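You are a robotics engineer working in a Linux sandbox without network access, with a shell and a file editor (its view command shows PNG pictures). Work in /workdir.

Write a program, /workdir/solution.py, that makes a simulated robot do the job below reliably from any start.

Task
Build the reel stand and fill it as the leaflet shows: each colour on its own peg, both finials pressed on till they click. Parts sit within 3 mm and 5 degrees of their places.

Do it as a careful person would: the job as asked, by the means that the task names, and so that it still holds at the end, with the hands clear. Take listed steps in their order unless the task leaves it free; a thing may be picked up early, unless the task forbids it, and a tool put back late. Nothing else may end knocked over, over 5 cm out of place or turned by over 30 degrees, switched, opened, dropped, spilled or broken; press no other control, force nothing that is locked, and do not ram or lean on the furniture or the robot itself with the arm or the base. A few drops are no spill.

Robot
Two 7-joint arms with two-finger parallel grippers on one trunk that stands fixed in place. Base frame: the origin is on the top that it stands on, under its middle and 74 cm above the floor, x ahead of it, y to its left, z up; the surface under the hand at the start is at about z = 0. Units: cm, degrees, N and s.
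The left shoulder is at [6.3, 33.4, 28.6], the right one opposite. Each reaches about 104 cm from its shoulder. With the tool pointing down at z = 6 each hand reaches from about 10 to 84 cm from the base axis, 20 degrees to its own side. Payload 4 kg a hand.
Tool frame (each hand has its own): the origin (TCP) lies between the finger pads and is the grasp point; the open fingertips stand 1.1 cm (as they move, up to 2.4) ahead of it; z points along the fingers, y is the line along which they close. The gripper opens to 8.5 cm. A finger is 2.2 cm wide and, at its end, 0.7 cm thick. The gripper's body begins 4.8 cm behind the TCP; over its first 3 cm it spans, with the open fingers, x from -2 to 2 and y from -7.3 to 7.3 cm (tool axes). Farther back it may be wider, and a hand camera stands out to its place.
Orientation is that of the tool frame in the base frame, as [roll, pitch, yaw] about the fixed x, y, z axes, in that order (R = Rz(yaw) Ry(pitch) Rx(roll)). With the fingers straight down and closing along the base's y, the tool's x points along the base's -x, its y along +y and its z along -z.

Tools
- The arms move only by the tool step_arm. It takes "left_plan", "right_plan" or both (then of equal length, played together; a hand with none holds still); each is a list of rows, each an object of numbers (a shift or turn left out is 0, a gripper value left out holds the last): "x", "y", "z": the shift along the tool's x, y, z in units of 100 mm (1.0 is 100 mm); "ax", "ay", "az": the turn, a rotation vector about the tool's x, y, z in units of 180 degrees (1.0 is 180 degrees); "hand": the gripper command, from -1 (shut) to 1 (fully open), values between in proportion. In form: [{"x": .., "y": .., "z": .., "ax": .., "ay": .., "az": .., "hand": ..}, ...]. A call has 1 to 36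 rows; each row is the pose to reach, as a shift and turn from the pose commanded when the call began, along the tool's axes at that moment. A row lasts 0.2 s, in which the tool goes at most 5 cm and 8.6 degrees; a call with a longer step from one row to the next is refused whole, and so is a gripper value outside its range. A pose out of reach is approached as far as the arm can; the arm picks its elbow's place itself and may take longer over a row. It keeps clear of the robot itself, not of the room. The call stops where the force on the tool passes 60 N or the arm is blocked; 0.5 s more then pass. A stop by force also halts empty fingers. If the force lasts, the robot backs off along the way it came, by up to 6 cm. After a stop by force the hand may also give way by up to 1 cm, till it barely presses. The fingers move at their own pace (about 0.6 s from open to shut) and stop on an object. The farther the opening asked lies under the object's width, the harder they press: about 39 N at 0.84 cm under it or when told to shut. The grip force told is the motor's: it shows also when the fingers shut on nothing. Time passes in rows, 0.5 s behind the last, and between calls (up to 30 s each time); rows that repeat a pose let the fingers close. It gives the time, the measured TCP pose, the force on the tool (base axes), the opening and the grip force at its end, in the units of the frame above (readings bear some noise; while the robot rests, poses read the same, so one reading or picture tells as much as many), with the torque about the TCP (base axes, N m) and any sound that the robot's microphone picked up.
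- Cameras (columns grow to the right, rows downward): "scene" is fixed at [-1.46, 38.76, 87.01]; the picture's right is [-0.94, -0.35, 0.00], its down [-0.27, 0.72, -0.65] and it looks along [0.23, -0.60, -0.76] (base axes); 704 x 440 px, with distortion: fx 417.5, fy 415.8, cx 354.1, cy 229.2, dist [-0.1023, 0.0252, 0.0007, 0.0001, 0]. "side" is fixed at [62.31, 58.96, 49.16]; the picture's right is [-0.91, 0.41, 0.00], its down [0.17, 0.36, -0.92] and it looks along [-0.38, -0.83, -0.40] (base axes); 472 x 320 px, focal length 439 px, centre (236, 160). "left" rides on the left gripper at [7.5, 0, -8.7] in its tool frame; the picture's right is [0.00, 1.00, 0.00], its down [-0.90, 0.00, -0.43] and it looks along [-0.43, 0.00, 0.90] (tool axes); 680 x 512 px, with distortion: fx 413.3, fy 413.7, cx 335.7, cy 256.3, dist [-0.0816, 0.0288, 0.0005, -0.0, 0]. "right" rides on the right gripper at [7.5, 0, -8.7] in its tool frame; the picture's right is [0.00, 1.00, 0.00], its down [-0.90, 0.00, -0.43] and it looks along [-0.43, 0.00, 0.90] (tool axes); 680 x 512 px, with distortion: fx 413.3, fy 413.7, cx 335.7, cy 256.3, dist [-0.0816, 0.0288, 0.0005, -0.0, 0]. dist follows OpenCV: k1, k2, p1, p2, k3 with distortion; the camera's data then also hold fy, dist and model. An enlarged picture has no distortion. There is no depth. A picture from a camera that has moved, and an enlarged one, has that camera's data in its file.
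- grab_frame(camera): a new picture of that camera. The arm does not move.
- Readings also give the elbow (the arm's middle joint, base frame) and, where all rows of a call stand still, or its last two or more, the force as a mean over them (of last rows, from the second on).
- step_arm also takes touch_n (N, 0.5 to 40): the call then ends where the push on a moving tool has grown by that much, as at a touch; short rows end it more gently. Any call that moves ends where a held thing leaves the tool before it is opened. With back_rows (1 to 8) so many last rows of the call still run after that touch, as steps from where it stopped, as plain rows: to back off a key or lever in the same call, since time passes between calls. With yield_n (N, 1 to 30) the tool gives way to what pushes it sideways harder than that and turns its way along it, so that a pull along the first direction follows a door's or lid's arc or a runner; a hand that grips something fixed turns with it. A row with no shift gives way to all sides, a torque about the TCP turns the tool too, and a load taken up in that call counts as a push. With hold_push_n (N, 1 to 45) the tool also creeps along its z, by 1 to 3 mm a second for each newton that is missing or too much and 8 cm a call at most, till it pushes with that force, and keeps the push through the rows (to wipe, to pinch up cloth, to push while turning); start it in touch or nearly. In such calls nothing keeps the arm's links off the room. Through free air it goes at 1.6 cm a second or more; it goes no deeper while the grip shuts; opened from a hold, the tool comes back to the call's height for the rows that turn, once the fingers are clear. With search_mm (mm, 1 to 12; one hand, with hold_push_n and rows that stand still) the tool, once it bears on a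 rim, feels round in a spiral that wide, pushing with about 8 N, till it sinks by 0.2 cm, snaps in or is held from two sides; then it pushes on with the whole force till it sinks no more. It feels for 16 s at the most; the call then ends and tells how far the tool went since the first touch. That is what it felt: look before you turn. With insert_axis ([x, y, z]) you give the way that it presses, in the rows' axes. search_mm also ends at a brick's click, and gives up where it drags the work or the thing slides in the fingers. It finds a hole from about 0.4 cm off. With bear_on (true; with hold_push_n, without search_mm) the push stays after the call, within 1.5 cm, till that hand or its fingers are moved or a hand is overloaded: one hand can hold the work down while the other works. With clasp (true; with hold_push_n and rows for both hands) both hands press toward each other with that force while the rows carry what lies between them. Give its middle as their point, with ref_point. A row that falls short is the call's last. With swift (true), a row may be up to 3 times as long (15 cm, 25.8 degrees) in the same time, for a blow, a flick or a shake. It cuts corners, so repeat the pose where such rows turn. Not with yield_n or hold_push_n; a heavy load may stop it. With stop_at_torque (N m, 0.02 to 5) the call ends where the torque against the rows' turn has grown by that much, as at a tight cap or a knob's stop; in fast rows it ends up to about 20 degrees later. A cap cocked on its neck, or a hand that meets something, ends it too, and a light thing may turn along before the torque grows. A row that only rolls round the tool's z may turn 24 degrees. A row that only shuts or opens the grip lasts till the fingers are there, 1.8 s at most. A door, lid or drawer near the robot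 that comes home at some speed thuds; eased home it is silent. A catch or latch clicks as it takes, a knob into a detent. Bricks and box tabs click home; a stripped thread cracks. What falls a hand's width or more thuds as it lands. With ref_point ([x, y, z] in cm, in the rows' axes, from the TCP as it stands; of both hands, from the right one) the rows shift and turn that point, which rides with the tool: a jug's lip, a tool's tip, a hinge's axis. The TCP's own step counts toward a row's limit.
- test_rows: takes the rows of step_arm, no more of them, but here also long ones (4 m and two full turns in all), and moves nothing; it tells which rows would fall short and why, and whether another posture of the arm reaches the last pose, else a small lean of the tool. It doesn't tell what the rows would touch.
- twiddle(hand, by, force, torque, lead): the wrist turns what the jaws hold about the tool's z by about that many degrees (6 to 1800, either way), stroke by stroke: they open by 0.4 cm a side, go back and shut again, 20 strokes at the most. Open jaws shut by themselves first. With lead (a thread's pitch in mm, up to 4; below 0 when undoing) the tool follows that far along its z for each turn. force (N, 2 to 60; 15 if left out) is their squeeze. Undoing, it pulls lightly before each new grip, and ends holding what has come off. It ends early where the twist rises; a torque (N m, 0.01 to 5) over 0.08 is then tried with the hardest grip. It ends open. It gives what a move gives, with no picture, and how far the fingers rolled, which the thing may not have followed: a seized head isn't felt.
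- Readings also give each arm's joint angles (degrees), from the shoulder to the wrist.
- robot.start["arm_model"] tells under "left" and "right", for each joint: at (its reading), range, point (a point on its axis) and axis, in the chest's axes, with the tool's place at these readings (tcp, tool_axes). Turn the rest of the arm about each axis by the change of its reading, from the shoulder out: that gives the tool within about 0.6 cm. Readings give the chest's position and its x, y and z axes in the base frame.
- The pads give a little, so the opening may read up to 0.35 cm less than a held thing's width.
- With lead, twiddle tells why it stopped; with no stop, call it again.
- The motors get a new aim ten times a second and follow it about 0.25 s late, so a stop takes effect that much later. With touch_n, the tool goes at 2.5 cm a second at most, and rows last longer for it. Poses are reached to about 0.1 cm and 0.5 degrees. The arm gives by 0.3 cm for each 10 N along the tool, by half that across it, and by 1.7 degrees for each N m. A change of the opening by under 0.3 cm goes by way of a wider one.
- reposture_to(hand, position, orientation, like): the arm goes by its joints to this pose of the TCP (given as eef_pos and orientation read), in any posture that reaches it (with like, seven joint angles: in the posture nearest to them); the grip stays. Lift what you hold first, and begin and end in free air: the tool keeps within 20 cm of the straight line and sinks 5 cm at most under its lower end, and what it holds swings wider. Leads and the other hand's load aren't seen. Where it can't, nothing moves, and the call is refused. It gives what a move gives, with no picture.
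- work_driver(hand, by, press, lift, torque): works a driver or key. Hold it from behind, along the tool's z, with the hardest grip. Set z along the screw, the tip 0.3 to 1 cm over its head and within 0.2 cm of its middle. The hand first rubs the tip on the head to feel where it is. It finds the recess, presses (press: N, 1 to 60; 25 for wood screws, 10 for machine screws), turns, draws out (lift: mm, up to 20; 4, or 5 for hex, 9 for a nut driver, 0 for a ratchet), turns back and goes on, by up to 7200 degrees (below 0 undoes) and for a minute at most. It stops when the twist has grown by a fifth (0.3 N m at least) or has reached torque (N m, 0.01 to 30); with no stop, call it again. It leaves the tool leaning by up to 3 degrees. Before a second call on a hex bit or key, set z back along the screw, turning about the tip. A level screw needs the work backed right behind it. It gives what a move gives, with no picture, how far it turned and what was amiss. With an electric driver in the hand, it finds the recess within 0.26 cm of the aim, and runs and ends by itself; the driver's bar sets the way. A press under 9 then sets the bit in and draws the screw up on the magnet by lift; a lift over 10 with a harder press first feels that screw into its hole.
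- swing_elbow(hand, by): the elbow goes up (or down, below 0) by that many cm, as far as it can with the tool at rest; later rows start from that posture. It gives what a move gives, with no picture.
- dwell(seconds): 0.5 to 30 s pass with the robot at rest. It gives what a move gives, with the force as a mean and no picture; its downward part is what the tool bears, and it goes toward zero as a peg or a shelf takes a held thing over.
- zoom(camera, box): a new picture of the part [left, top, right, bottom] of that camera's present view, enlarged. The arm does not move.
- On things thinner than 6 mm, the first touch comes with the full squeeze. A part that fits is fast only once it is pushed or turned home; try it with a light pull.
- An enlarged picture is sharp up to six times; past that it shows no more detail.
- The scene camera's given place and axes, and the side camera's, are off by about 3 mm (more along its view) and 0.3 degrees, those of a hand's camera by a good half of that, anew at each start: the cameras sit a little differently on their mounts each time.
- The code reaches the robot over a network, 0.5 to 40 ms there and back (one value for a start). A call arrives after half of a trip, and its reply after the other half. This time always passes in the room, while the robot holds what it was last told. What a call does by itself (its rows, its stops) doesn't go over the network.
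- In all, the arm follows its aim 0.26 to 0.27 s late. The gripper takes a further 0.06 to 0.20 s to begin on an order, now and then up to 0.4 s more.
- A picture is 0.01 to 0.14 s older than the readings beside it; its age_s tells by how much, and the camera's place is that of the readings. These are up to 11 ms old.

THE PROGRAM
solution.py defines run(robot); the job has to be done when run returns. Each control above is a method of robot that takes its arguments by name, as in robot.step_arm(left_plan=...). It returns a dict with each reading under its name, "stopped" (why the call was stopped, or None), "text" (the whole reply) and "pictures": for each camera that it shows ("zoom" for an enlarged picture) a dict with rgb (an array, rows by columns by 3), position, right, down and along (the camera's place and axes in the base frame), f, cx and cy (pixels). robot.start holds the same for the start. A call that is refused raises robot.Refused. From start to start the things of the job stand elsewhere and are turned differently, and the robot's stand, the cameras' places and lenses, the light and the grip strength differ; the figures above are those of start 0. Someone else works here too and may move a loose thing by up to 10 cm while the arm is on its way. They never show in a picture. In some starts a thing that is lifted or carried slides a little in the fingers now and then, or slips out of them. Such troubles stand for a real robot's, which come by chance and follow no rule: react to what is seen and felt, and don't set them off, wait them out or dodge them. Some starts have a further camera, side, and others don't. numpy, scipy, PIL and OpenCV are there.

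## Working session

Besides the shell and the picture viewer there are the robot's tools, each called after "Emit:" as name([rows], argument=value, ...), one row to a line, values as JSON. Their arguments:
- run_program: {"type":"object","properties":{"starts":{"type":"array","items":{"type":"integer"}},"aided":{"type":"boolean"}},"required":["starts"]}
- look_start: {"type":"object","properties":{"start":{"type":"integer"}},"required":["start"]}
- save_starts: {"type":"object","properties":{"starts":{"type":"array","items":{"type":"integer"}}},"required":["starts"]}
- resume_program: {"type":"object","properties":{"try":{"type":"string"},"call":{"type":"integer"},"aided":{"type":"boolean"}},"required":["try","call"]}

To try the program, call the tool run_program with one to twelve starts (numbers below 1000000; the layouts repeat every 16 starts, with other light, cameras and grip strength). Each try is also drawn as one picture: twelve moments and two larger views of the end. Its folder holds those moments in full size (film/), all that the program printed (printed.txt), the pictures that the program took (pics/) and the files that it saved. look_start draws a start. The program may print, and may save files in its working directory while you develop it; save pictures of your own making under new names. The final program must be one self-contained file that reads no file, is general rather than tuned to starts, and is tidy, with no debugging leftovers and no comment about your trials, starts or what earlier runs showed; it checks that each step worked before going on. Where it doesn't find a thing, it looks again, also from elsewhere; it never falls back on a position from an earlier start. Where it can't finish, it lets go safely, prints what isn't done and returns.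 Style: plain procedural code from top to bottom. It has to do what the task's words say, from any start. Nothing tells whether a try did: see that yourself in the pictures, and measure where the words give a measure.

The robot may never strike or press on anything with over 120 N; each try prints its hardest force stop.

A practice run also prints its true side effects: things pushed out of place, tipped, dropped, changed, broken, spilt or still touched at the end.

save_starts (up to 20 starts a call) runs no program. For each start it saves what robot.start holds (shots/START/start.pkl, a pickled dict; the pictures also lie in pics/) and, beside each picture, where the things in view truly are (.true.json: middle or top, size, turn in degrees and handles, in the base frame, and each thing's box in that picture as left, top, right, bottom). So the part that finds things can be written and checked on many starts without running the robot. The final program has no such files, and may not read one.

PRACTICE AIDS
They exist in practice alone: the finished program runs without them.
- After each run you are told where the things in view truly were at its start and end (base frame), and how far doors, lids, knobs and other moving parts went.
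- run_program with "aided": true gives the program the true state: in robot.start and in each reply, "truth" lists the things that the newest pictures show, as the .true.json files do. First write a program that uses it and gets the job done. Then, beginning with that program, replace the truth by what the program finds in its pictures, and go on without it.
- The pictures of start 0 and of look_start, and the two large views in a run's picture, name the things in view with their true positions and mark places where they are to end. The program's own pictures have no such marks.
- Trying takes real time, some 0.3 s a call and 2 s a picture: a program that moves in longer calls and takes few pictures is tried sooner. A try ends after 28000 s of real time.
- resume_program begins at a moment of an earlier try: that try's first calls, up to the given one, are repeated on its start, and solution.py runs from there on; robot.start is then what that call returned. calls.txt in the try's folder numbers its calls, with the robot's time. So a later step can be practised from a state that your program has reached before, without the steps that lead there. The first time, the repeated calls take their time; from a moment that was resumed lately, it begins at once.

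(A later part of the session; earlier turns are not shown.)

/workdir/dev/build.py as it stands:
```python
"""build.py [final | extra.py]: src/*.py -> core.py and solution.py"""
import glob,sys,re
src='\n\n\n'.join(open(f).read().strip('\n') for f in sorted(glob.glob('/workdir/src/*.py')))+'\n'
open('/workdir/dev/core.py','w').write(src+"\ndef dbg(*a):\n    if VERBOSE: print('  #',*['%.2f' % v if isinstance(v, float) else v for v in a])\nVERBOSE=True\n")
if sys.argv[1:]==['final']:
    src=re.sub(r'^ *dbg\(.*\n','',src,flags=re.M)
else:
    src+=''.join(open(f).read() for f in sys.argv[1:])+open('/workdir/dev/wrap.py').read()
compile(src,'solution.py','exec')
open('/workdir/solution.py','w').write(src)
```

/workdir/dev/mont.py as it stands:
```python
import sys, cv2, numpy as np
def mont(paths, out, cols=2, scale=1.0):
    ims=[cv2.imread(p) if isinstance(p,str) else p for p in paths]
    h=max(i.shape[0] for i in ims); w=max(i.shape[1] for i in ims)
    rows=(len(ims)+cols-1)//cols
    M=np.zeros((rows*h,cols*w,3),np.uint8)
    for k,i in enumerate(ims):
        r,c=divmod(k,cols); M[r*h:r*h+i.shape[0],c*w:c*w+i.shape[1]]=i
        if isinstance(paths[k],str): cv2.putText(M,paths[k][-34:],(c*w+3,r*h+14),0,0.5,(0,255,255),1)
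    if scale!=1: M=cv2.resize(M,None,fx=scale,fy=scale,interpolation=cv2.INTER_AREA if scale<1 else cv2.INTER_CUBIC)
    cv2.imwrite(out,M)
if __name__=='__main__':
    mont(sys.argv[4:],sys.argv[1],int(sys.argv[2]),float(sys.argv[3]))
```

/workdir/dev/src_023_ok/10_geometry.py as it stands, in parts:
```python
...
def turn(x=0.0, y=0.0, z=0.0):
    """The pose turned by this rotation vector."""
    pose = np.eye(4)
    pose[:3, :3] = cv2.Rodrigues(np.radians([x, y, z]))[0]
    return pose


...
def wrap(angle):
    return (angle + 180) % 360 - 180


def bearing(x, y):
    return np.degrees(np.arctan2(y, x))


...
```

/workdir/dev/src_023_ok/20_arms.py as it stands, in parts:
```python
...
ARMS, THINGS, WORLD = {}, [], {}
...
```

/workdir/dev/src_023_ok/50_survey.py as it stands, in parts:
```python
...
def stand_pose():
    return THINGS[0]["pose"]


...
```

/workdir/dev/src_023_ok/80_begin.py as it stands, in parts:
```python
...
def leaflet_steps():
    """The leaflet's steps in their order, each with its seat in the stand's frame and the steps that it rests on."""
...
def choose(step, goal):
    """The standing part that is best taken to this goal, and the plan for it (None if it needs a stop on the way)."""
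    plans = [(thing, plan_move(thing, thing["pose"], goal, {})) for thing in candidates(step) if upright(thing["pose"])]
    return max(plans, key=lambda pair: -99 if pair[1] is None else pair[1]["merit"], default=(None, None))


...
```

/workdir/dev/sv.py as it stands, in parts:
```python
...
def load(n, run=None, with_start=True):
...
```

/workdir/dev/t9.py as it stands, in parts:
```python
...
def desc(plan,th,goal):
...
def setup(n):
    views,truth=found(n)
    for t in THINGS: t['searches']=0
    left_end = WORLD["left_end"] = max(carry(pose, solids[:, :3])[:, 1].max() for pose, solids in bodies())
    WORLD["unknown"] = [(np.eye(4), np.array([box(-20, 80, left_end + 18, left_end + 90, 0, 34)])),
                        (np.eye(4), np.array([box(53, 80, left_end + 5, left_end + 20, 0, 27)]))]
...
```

View /workdir/view/p.png

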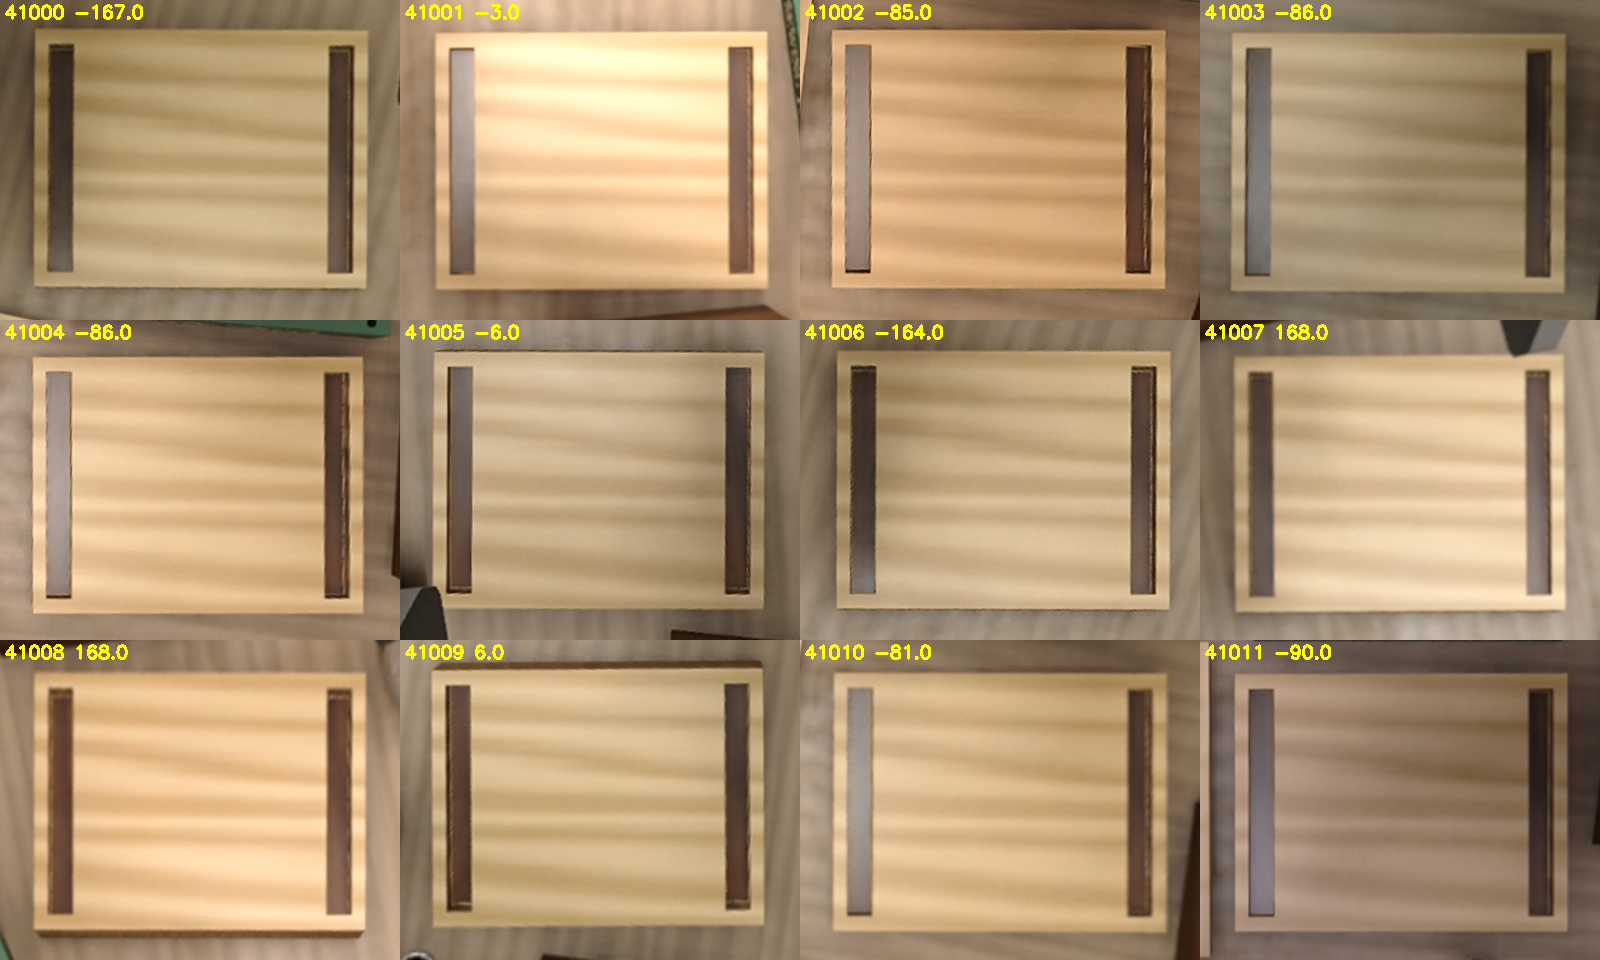

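```bash
cd /workdir; ls view pics | head -80; ls runs | head -12; cat dev/t9.py; cat dev/t55.py; cat dev/t53.py | head -60
```

```text
pics:

view:
a.png
b.png
c.png
f.png
m6.png
p.png
q.png
q12.png
q8.png
r.png
s0.png
s4.png
s_all.png
002_start0
003_start0
004_start3
005_start3
006_start3
007_start10
007_start4
008_start0
008_start1
008_start10
008_start11
008_start2
from sv import *
import sys
core.VERBOSE=False
def desc(plan,th,goal):
    if plan is None: return 'NONE'
    h=plan['hand']; a=th['pose']@plan['take_twin']@plan['grasp']; b=goal@plan['give_twin']@plan['grasp']
    ga,gb=gaps_above(h,[a],plan['width']+0.7,th,th['pose'])[0],gaps_above(h,[b],plan['width']+0.5,th,goal)[0]
    pa,pb=[round(np.degrees(np.arcsin(p[2,0]))) for p in (a,b)]
    s=h[0].upper()+('%+d'%pa if pa else '')+('>%+d'%pb if pb!=pa else '')
    if GRASPS[th['kind']][plan['key'][1]][0]>0.75: s+='w%.1f'%plan['width']
    if th['kind']=='cheek': s+='@%.0f'%carry(plan['grasp'],[0,0,1.2])[1]
    if min(ga,gb)<0.3: s+='(%.2f,%.2f)'%(ga,gb)
    return s
def setup(n):
    views,truth=found(n)
    for t in THINGS: t['searches']=0
    left_end = WORLD["left_end"] = max(carry(pose, solids[:, :3])[:, 1].max() for pose, solids in bodies())
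    WORLD["unknown"] = [(np.eye(4), np.array([box(-20, 80, left_end + 18, left_end + 90, 0, 34)])),
                        (np.eye(4), np.array([box(53, 80, left_end + 5, left_end + 20, 0, 27)]))]
if __name__=='__main__':
  for n in map(int,sys.argv[1:]):
    setup(n); t=time.time(); out=[]; steps=leaflet_steps(); choose_front(steps); S=stand_pose(); t1=time.time()-t
    for st in steps:
        goal=S@st['seat']; s=''
        for k in range(3):
            th,plan=choose(st,goal)
            if plan is not None: break
            spot,p=plan_stopover(th,goal); s+='via'+desc(p,th,spot)+','
            if p is None: break
            th['pose']=spot
        out.append(s+desc(plan,th,goal)); th.update(pose=goal,state='placed')
        if plan: ARMS[plan['hand']]['parked']=False; ARMS[OTHER[plan['hand']]]['parked']=True
    print(n,S[:2,3].round(),'%4d'%wrap(bearing(*S[:2,0])+90),' '.join(out[:2]),'|',*out[2:5],'|',*out[5:17],'|',*out[17:],'%.0f/%.0fs'%(t1,time.time()-t),flush=True)
from t53 import *
rng=np.random.default_rng(5)
def jit(th):
    balls=BALLS[th['kind']]
    for i in range(200):
        a=rng.uniform(0,6.28); r=rng.uniform(4,10)
        p=shift(r*np.cos(a),r*np.sin(a))@swung(th['pose'],rng.uniform(-20,20))
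        pts=carry(p,balls[:,:3])
        if pts[:,0].min()>-2 and min((distance_to(q,s,pts)-balls[:,3]).min() for q,s in obstacles([th]))>1.0:
            th['pose']=p; return
for run in sys.argv[1:]: job(run,jit)
"""whole job on the kinematic mock, from a run's first step: planner and ways only"""
from t44 import *
log=[]
core.dbg=lambda *a: log.append('W%d/%.1f'%a[1:3] if a[0]=='way' and (a[1]>1 or a[2]<1) else 'NOWAY' if a[0]=='no way' else 'met%d'%a[1] if a[0]=='met' else '')
def job(run,jitter=None):
    L,S=read(run),states(run); first=min(n for n,t in S if t); v,loc=restore(L,S,first,'step'); steps=leaflet_steps(); m=Mock(); note(m.r); out=[]; t0=time.time()
    for st in steps:
        goal=stand_pose()@st['seat']; k=st['kind']; log.clear(); done=False
        if jitter: jitter(candidates(st)[0])
        for i in range(12):
            th,plan=choose(st,goal); dest=goal
            if plan is None:
                for one in [th]+neighbours(th):
                    dest,plan=plan_stopover(one,goal if one is th else one['pose']); log.append('via' if one is th else 'nb')
                    if plan: th=one; break
            if plan is None: break
            h=plan['hand']; g=th['pose']@plan['take_twin']@plan['grasp']
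            if not go(m,h,[backed_off(g,HOVER)],plan['width']+2.4): th['failed'].append(plan['key']); continue
            glide(m,h,g,opening=plan['width']); th.update(state='held',in_hand=inverse(plan['grasp'])); ARMS[h]['holds']=th; rise(m,h,5)
            tool=dest@plan['give_twin']@plan['grasp']; ok=go(m,h,[shift(z=5 if dest is not goal else ENTRIES[k]+3 if k in ROUND else HOVER)@tool])
            glide(m,h,tool if ok else g); release(m,h,plan['width'],'placed' if ok and dest is goal else 'loose')
            if ok: th.update(pose=dest,failed=[])
            else: th['failed'].append(plan['key'])
            if ok and dest is goal: done=True; break
        s=' '.join(filter(None,log))
        if s or not done: out.append('%s: %s'%(st['name'].replace(' reel',''),s[:60])+('' if done else ' FAILED %s'%th['pose'][:2,3]))
        if not done: th.update(pose=goal,state='placed')
    print(run,'%.0fs'%(time.time()-t0),' | '.join(out),flush=True)
if __name__=='__main__':
    for run in sys.argv[1:]: job(run)
```

```bash
cd /workdir; ls runs/002_start0 runs/002_start0/pics | head -60; ls runs/003_start0/pics | head -40; ls runs; cat dev/both.sh; cd dev; cat > t81.py <<'EOF'
from t9 import *
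import glob,json
for n in map(int,sys.argv[1:]):
  b=[t for f in glob.glob(f'../shots/{n}/pics/*.true.json') for t in json.load(open(f))['things'] if 'stand base' in t['name']][0]
  for flip in (0,180):
    setup(n); out=[]; steps=leaflet_steps(); S=stand_pose()
    if abs(wrap(bearing(*S[:2,0])-b['yaw']-flip))>90: S=S@turn(z=180)
    THINGS[0].update(state='placed',pose=S); merit=0
    for st in steps:
        goal=S@st['seat']; s=''
        th,plan=choose(st,goal); merit+=-3 if plan is None else plan['merit']
        out.append(s+desc(plan,th,goal)); th.update(pose=goal,state='placed')
    print(n,'own' if not flip else 'rev',S[:2,3].round(),b['yaw'],'%.1f'%merit,' '.join(out[:2]),'|',*out[2:5],'|',*out[5:17],'|',*out[17:],flush=True)
EOF
python3 t81.py 0 1 2 3 4 5 6 7 > /tmp/a & python3 t81.py 8 9 10 11 12 13 14 15 > /tmp/b; wait; cat /tmp/a /tmp/b
```

```text
runs/002_start0:
calls.txt
film
film.png
leaf.pkl
leaf.png
leafz0.pkl
leafz0.png
leafz1.pkl
leafz1.png
leafz2.pkl
leafz2.png
leafz3.pkl
leafz3.png
pics
printed.txt
solution.py

runs/002_start0/pics:
000_left.json
000_left.png
000_right.json
000_right.png
000_scene.json
000_scene.png
000_side.json
000_side.png
002_left.json
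002_left.png
003_zoom.json
003_zoom.png
004_zoom.json
004_zoom.png
005_zoom.json
005_zoom.png
006_zoom.json
006_zoom.png
000_left.json
000_left.png
000_right.json
000_right.png
000_scene.json
000_scene.png
000_side.json
000_side.png
003_left.json
003_left.png
006_left.json
006_left.png
008_left.json
008_left.png
012_left.json
012_left.png
017_right.json
017_right.png
021_right.json
021_right.png
002_start0
003_start0
004_start3
005_start3
006_start3
007_start10
007_start4
008_start0
008_start1
008_start10
008_start11
008_start2
008_start3
008_start4
008_start5
008_start6
008_start7
008_start8
008_start9
009_start12
009_start13
009_start14
009_start15
010_start0
011_start0
012_start0
012_start2
012_start4
013_start0
013_start10
013_start13
013_start2
013_start4
013_start7
014_start1
014_start2
014_start3
014_start7
015_start11
015_start12
015_start5
015_start6
015_start8
015_start9
016_start112
016_start113
016_start114
016_start115
016_start116
016_start117
016_start118
016_start119
017_start120
017_start121
017_start122
017_start123
017_start124
017_start125
017_start126
017_start127
018_start138
018_start139
018_start140
018_start142
019_start2000
019_start2001
019_start2002
019_start2003
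019_start2004
019_start2005
019_start2006
019_start2007
019_start2008
019_start2009
019_start2013
019_start2015
020_start31002
020_start31003
020_start31004
020_start31005
020_start31006
020_start31007
020_start31008
020_start31009
020_start31010
020_start31011
020_start31012
020_start31013
021_start31011
022_start3200
022_start3201
022_start3202
022_start3205
022_start3208
022_start3211
023_start41000
023_start41001
023_start41002
023_start41003
023_start41004
023_start41005
023_start41006
023_start41007
023_start41008
023_start41009
023_start41010
023_start41011
#!/bin/bash
export OMP_NUM_THREADS=1 OPENBLAS_NUM_THREADS=1
python3 $1 0 1 2 3 4 5 6 7 > /tmp/a 2>&1 & python3 $1 8 9 10 11 12 13 14 15 > /tmp/b 2>&1; wait; cat /tmp/a /tmp/b
0 own [ 27. -26.] 168.0 57.5 R@0 R-30w2.0@7 | L L L | R R R-12 R-24 R R-12 R-12 R-36 R-12 R R-12 R-12 | R-24 R R-24
0 rev [ 27. -26.] 168.0 59.5 R@8 R@0 | L L L | R+12 R R R R-24 R+24 R+12 R-36 R-48 R-36 R+12 R | R-24 R R
1 own [ 26. -28.] 6.0 58.9 R-24w2.0@8 R@0 | L L R | R-36 R-12 R R R-36 R-24 R+12 R R-36 R-24 R+12 R | R-24 R-12 R
1 rev [ 26. -28.] 6.0 57.4 R@0 R-36w2.0@8 | L L R-12 | R-36 R-12 R-12 R-24 R-36 R-12 R-12 R-24 R R-12 R-12 R-24 | R-24 R R-24
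2 own [31.  6.] -81.0 62.6 L@-0 L@-0 | R R L-12 | R-12 L L-24 R R L L L+12 R R L+12 R-12 | L-24 R L+24
2 rev [31.  6.] -81.0 62.7 L@-0 L@-0 | R R L-12 | R-12 L L-24 R R L L L+12 R R L+12 R-12 | L-24 L L+24
3 own [30. -3.] -90.0 60.9 L@-0 L@8 | R L-12 Rw5.2 | L+12 R+12 R L R R L-24 L R L L+12 R | R-12 R+12 L+24
3 rev [30. -3.] -90.0 60.7 L@-0 L@8 | R L-12 Rw5.2 | L+12 R+12 R L R R L-24 L R L L+12 R | R-36 R+12 L+24
4 own [ 25. -34.] -79.0 51.8 R@8 R@8 | R-36 L+12 R | R R R R-36 R-12 R-12 R-12 R+24 R-48 R-36w2.9 R-48 R-36 | R-24 R R
4 rev [ 25. -34.] -79.0 57.2 R-12@3 R-24@7 | L+12 L+12 L+24(0.39,0.23) | R-12 R-24 R-24 R-36 R+12 R-12 R+12 R-12 R R+12 R-12 R+12 | R-24 R R-12
5 own [29.  4.] -94.0 62.6 L@-0 L@-0 | R L-12 Rw5.2 | L L+12 R R R L L-24 L R L L R | L-12 L R
5 rev [29.  4.] -94.0 62.9 L@-0 L@-0 | R L-12 Rw5.2 | L L+12 R R R L L-24 L R L L R | L-24 L R
6 own [ 27. -31.] 92.0 58.9 R-12@7 R-12@7 | L L L+12 | R-12 R-24 R-12 R-12 R+12 R+12 R+12 R R R R R | R-24 R R-12
6 rev [ 27. -31.] 92.0 54.3 R@8 R@8 | L L+12 L | R R R R-12 R+12 R+12 R-12 R-12 R-36 R-36w2.9 L+12 R-48 | R-24 R R-12
7 own [ 26. -34.] -99.0 50.2 R@8 R@8 | L-12 L-12 R | R R R R R-24 R+12 R-12 R-12 R-36 R-36w2.9 R-36w2.9 R-48 | R-24 R R+12
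7 rev [ 26. -34.] -99.0 58.3 R-24@3 R-12@3 | R L-12 L-12 | R-12 R-24 R+12 R-12 R-24 R+12 R-12 R+12 R R+12 R+12 R | R-24 R-12 R-12
8 own [25.  8.] -167.0 62.9 R@-0 R@-0 | R L R | L-12 L L+24 R L-12 L-12 R R-12 R R R R-24 | L-24 L R
8 rev [25.  8.] -167.0 63.5 L@-0 L@-0 | R L R | L-12 L L+24 R L-12 L-12 R L+12 L R R L+12 | L-24 R L
9 own [29.  1.] -3.0 64.1 L@-0 L@-0 | R R L-12 | L+24 R L L R L L L L L-12 L+12 R | R-24 R L
9 rev [29.  1.] -3.0 64.0 L@-0 R@-0 | R R L-12 | L+24 R L L R L L R L L-12 L+12 R | R-24 R L
10 own [35. 17.] -85.0 61.9 R@-0 L@-0 | L L-12 Lw5.2 | R R L L R R L R+12 R-36 L+12 R R | L-24 L L
10 rev [35. 17.] -85.0 62.3 R@-0 R@-0 | L L-12 R+12w5.2 | R R L L R R L R+12 L-24 L+12 L L | L-24 R L
11 own [26. -1.] -86.0 61.0 L-12@3 L@-0 | R R R+12 | L-24 L R R L R-36 L L+24 L R R+12 L+12 | R-24 L+12 L-12
11 rev [26. -1.] -86.0 61.7 L-12@3 L@-0 | R R R | L-24 L R R L R-36 L L+24 L R R+12 L+12 | L-24 L+12 L-12
12 own [25. 11.] -86.0 61.8 R@0 L@-0 | L-12 L-12 R(0.16,1.35) | L R-36 R R L R L+12 L R+12 R+12 L+12 R+12 | L-24 R L
12 rev [25. 11.] -86.0 61.7 L@0 R@-0 | R L-12 L-12 | L R-36 R R L L L+12 R L L L+12 R+12 | L-36 R L
13 own [21.  6.] -6.0 63.4 L@-0 L@-0 | R R L-12 | R L-12 R L-24 R L R R L L+12 R L+24 | L-24 R L
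13 rev [21.  6.] -6.0 63.5 L@-0 R@-0 | R R L-12 | L L-12 R L-24 R L R R L L+12 R R-24 | L-24 L L
14 own [23.  7.] -164.0 63.0 L@-0 R@-0 | R R L-12 | R R L-12 L R-12 R R-12 R-24 L R R R | L-24 L R
14 rev [23.  7.] -164.0 63.6 L@-0 L@-0 | R R L-12 | R R L-12 R R-12 R L+24 L+24 L R L L | L-24 L R
15 own [24. 15.] 168.0 64.9 R@-0 R@-0 | R L L | R R L R R L R R L L+12 R+12 R | L-24 L L
15 rev [24. 15.] 168.0 63.7 L-24@-0 L@-0 | L R L | R R L L R R+12 R L L L L+12 L | L-24 R-12 L
```

```bash
cd /workdir; python3 dev/mont.py view/p.png 2 1 runs/002_start0/leafz0.png runs/002_start0/leafz1.png runs/002_start0/leafz2.png runs/002_start0/leafz3.png; python3 -c "
from PIL import Image; print(Image.open('view/p.png').size)"
```

```text
(1360, 1026)
```

View /workdir/view/p.png

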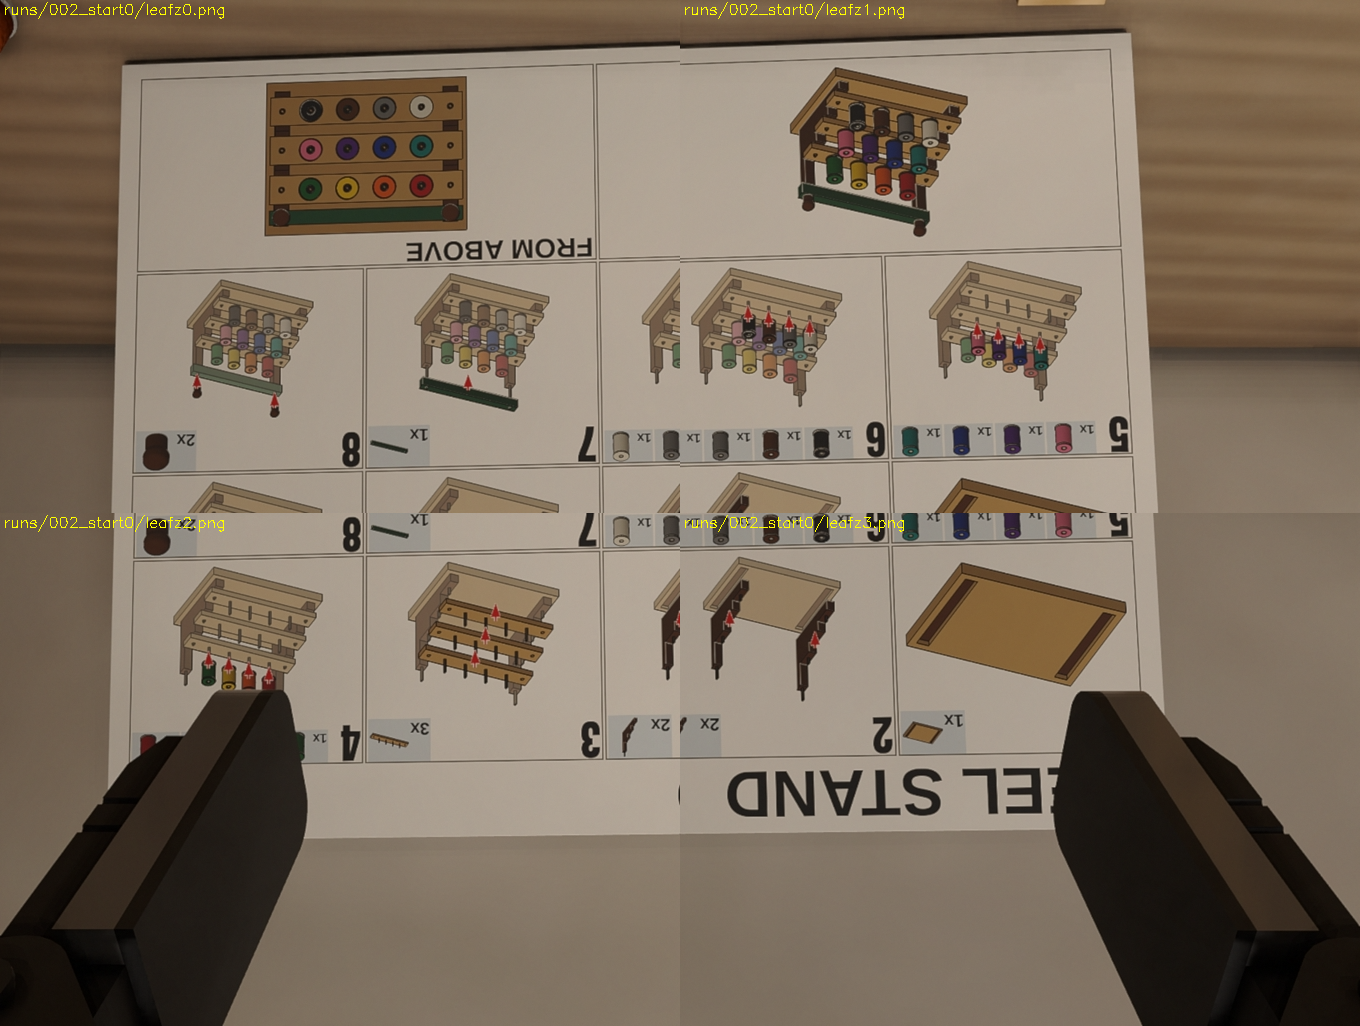

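```bash
cd /workdir
cd dev; python3 build.py x_inject.py; tail -5 ../solution.py
```

```text
        for k in ('steps', 'step', 'plan'):
            if k in f.f_locals and k not in loc: loc[k] = f.f_locals[k]
        f = f.f_back
    W = dict(WORLD, first={h: dict(v, rgb=None, edges=None) for h, v in WORLD['first'].items()})
    with open('states.pkl', 'ab') as o: _pickle.dump((_REC.n, tag, THINGS, ARMS, W, loc), o)
```

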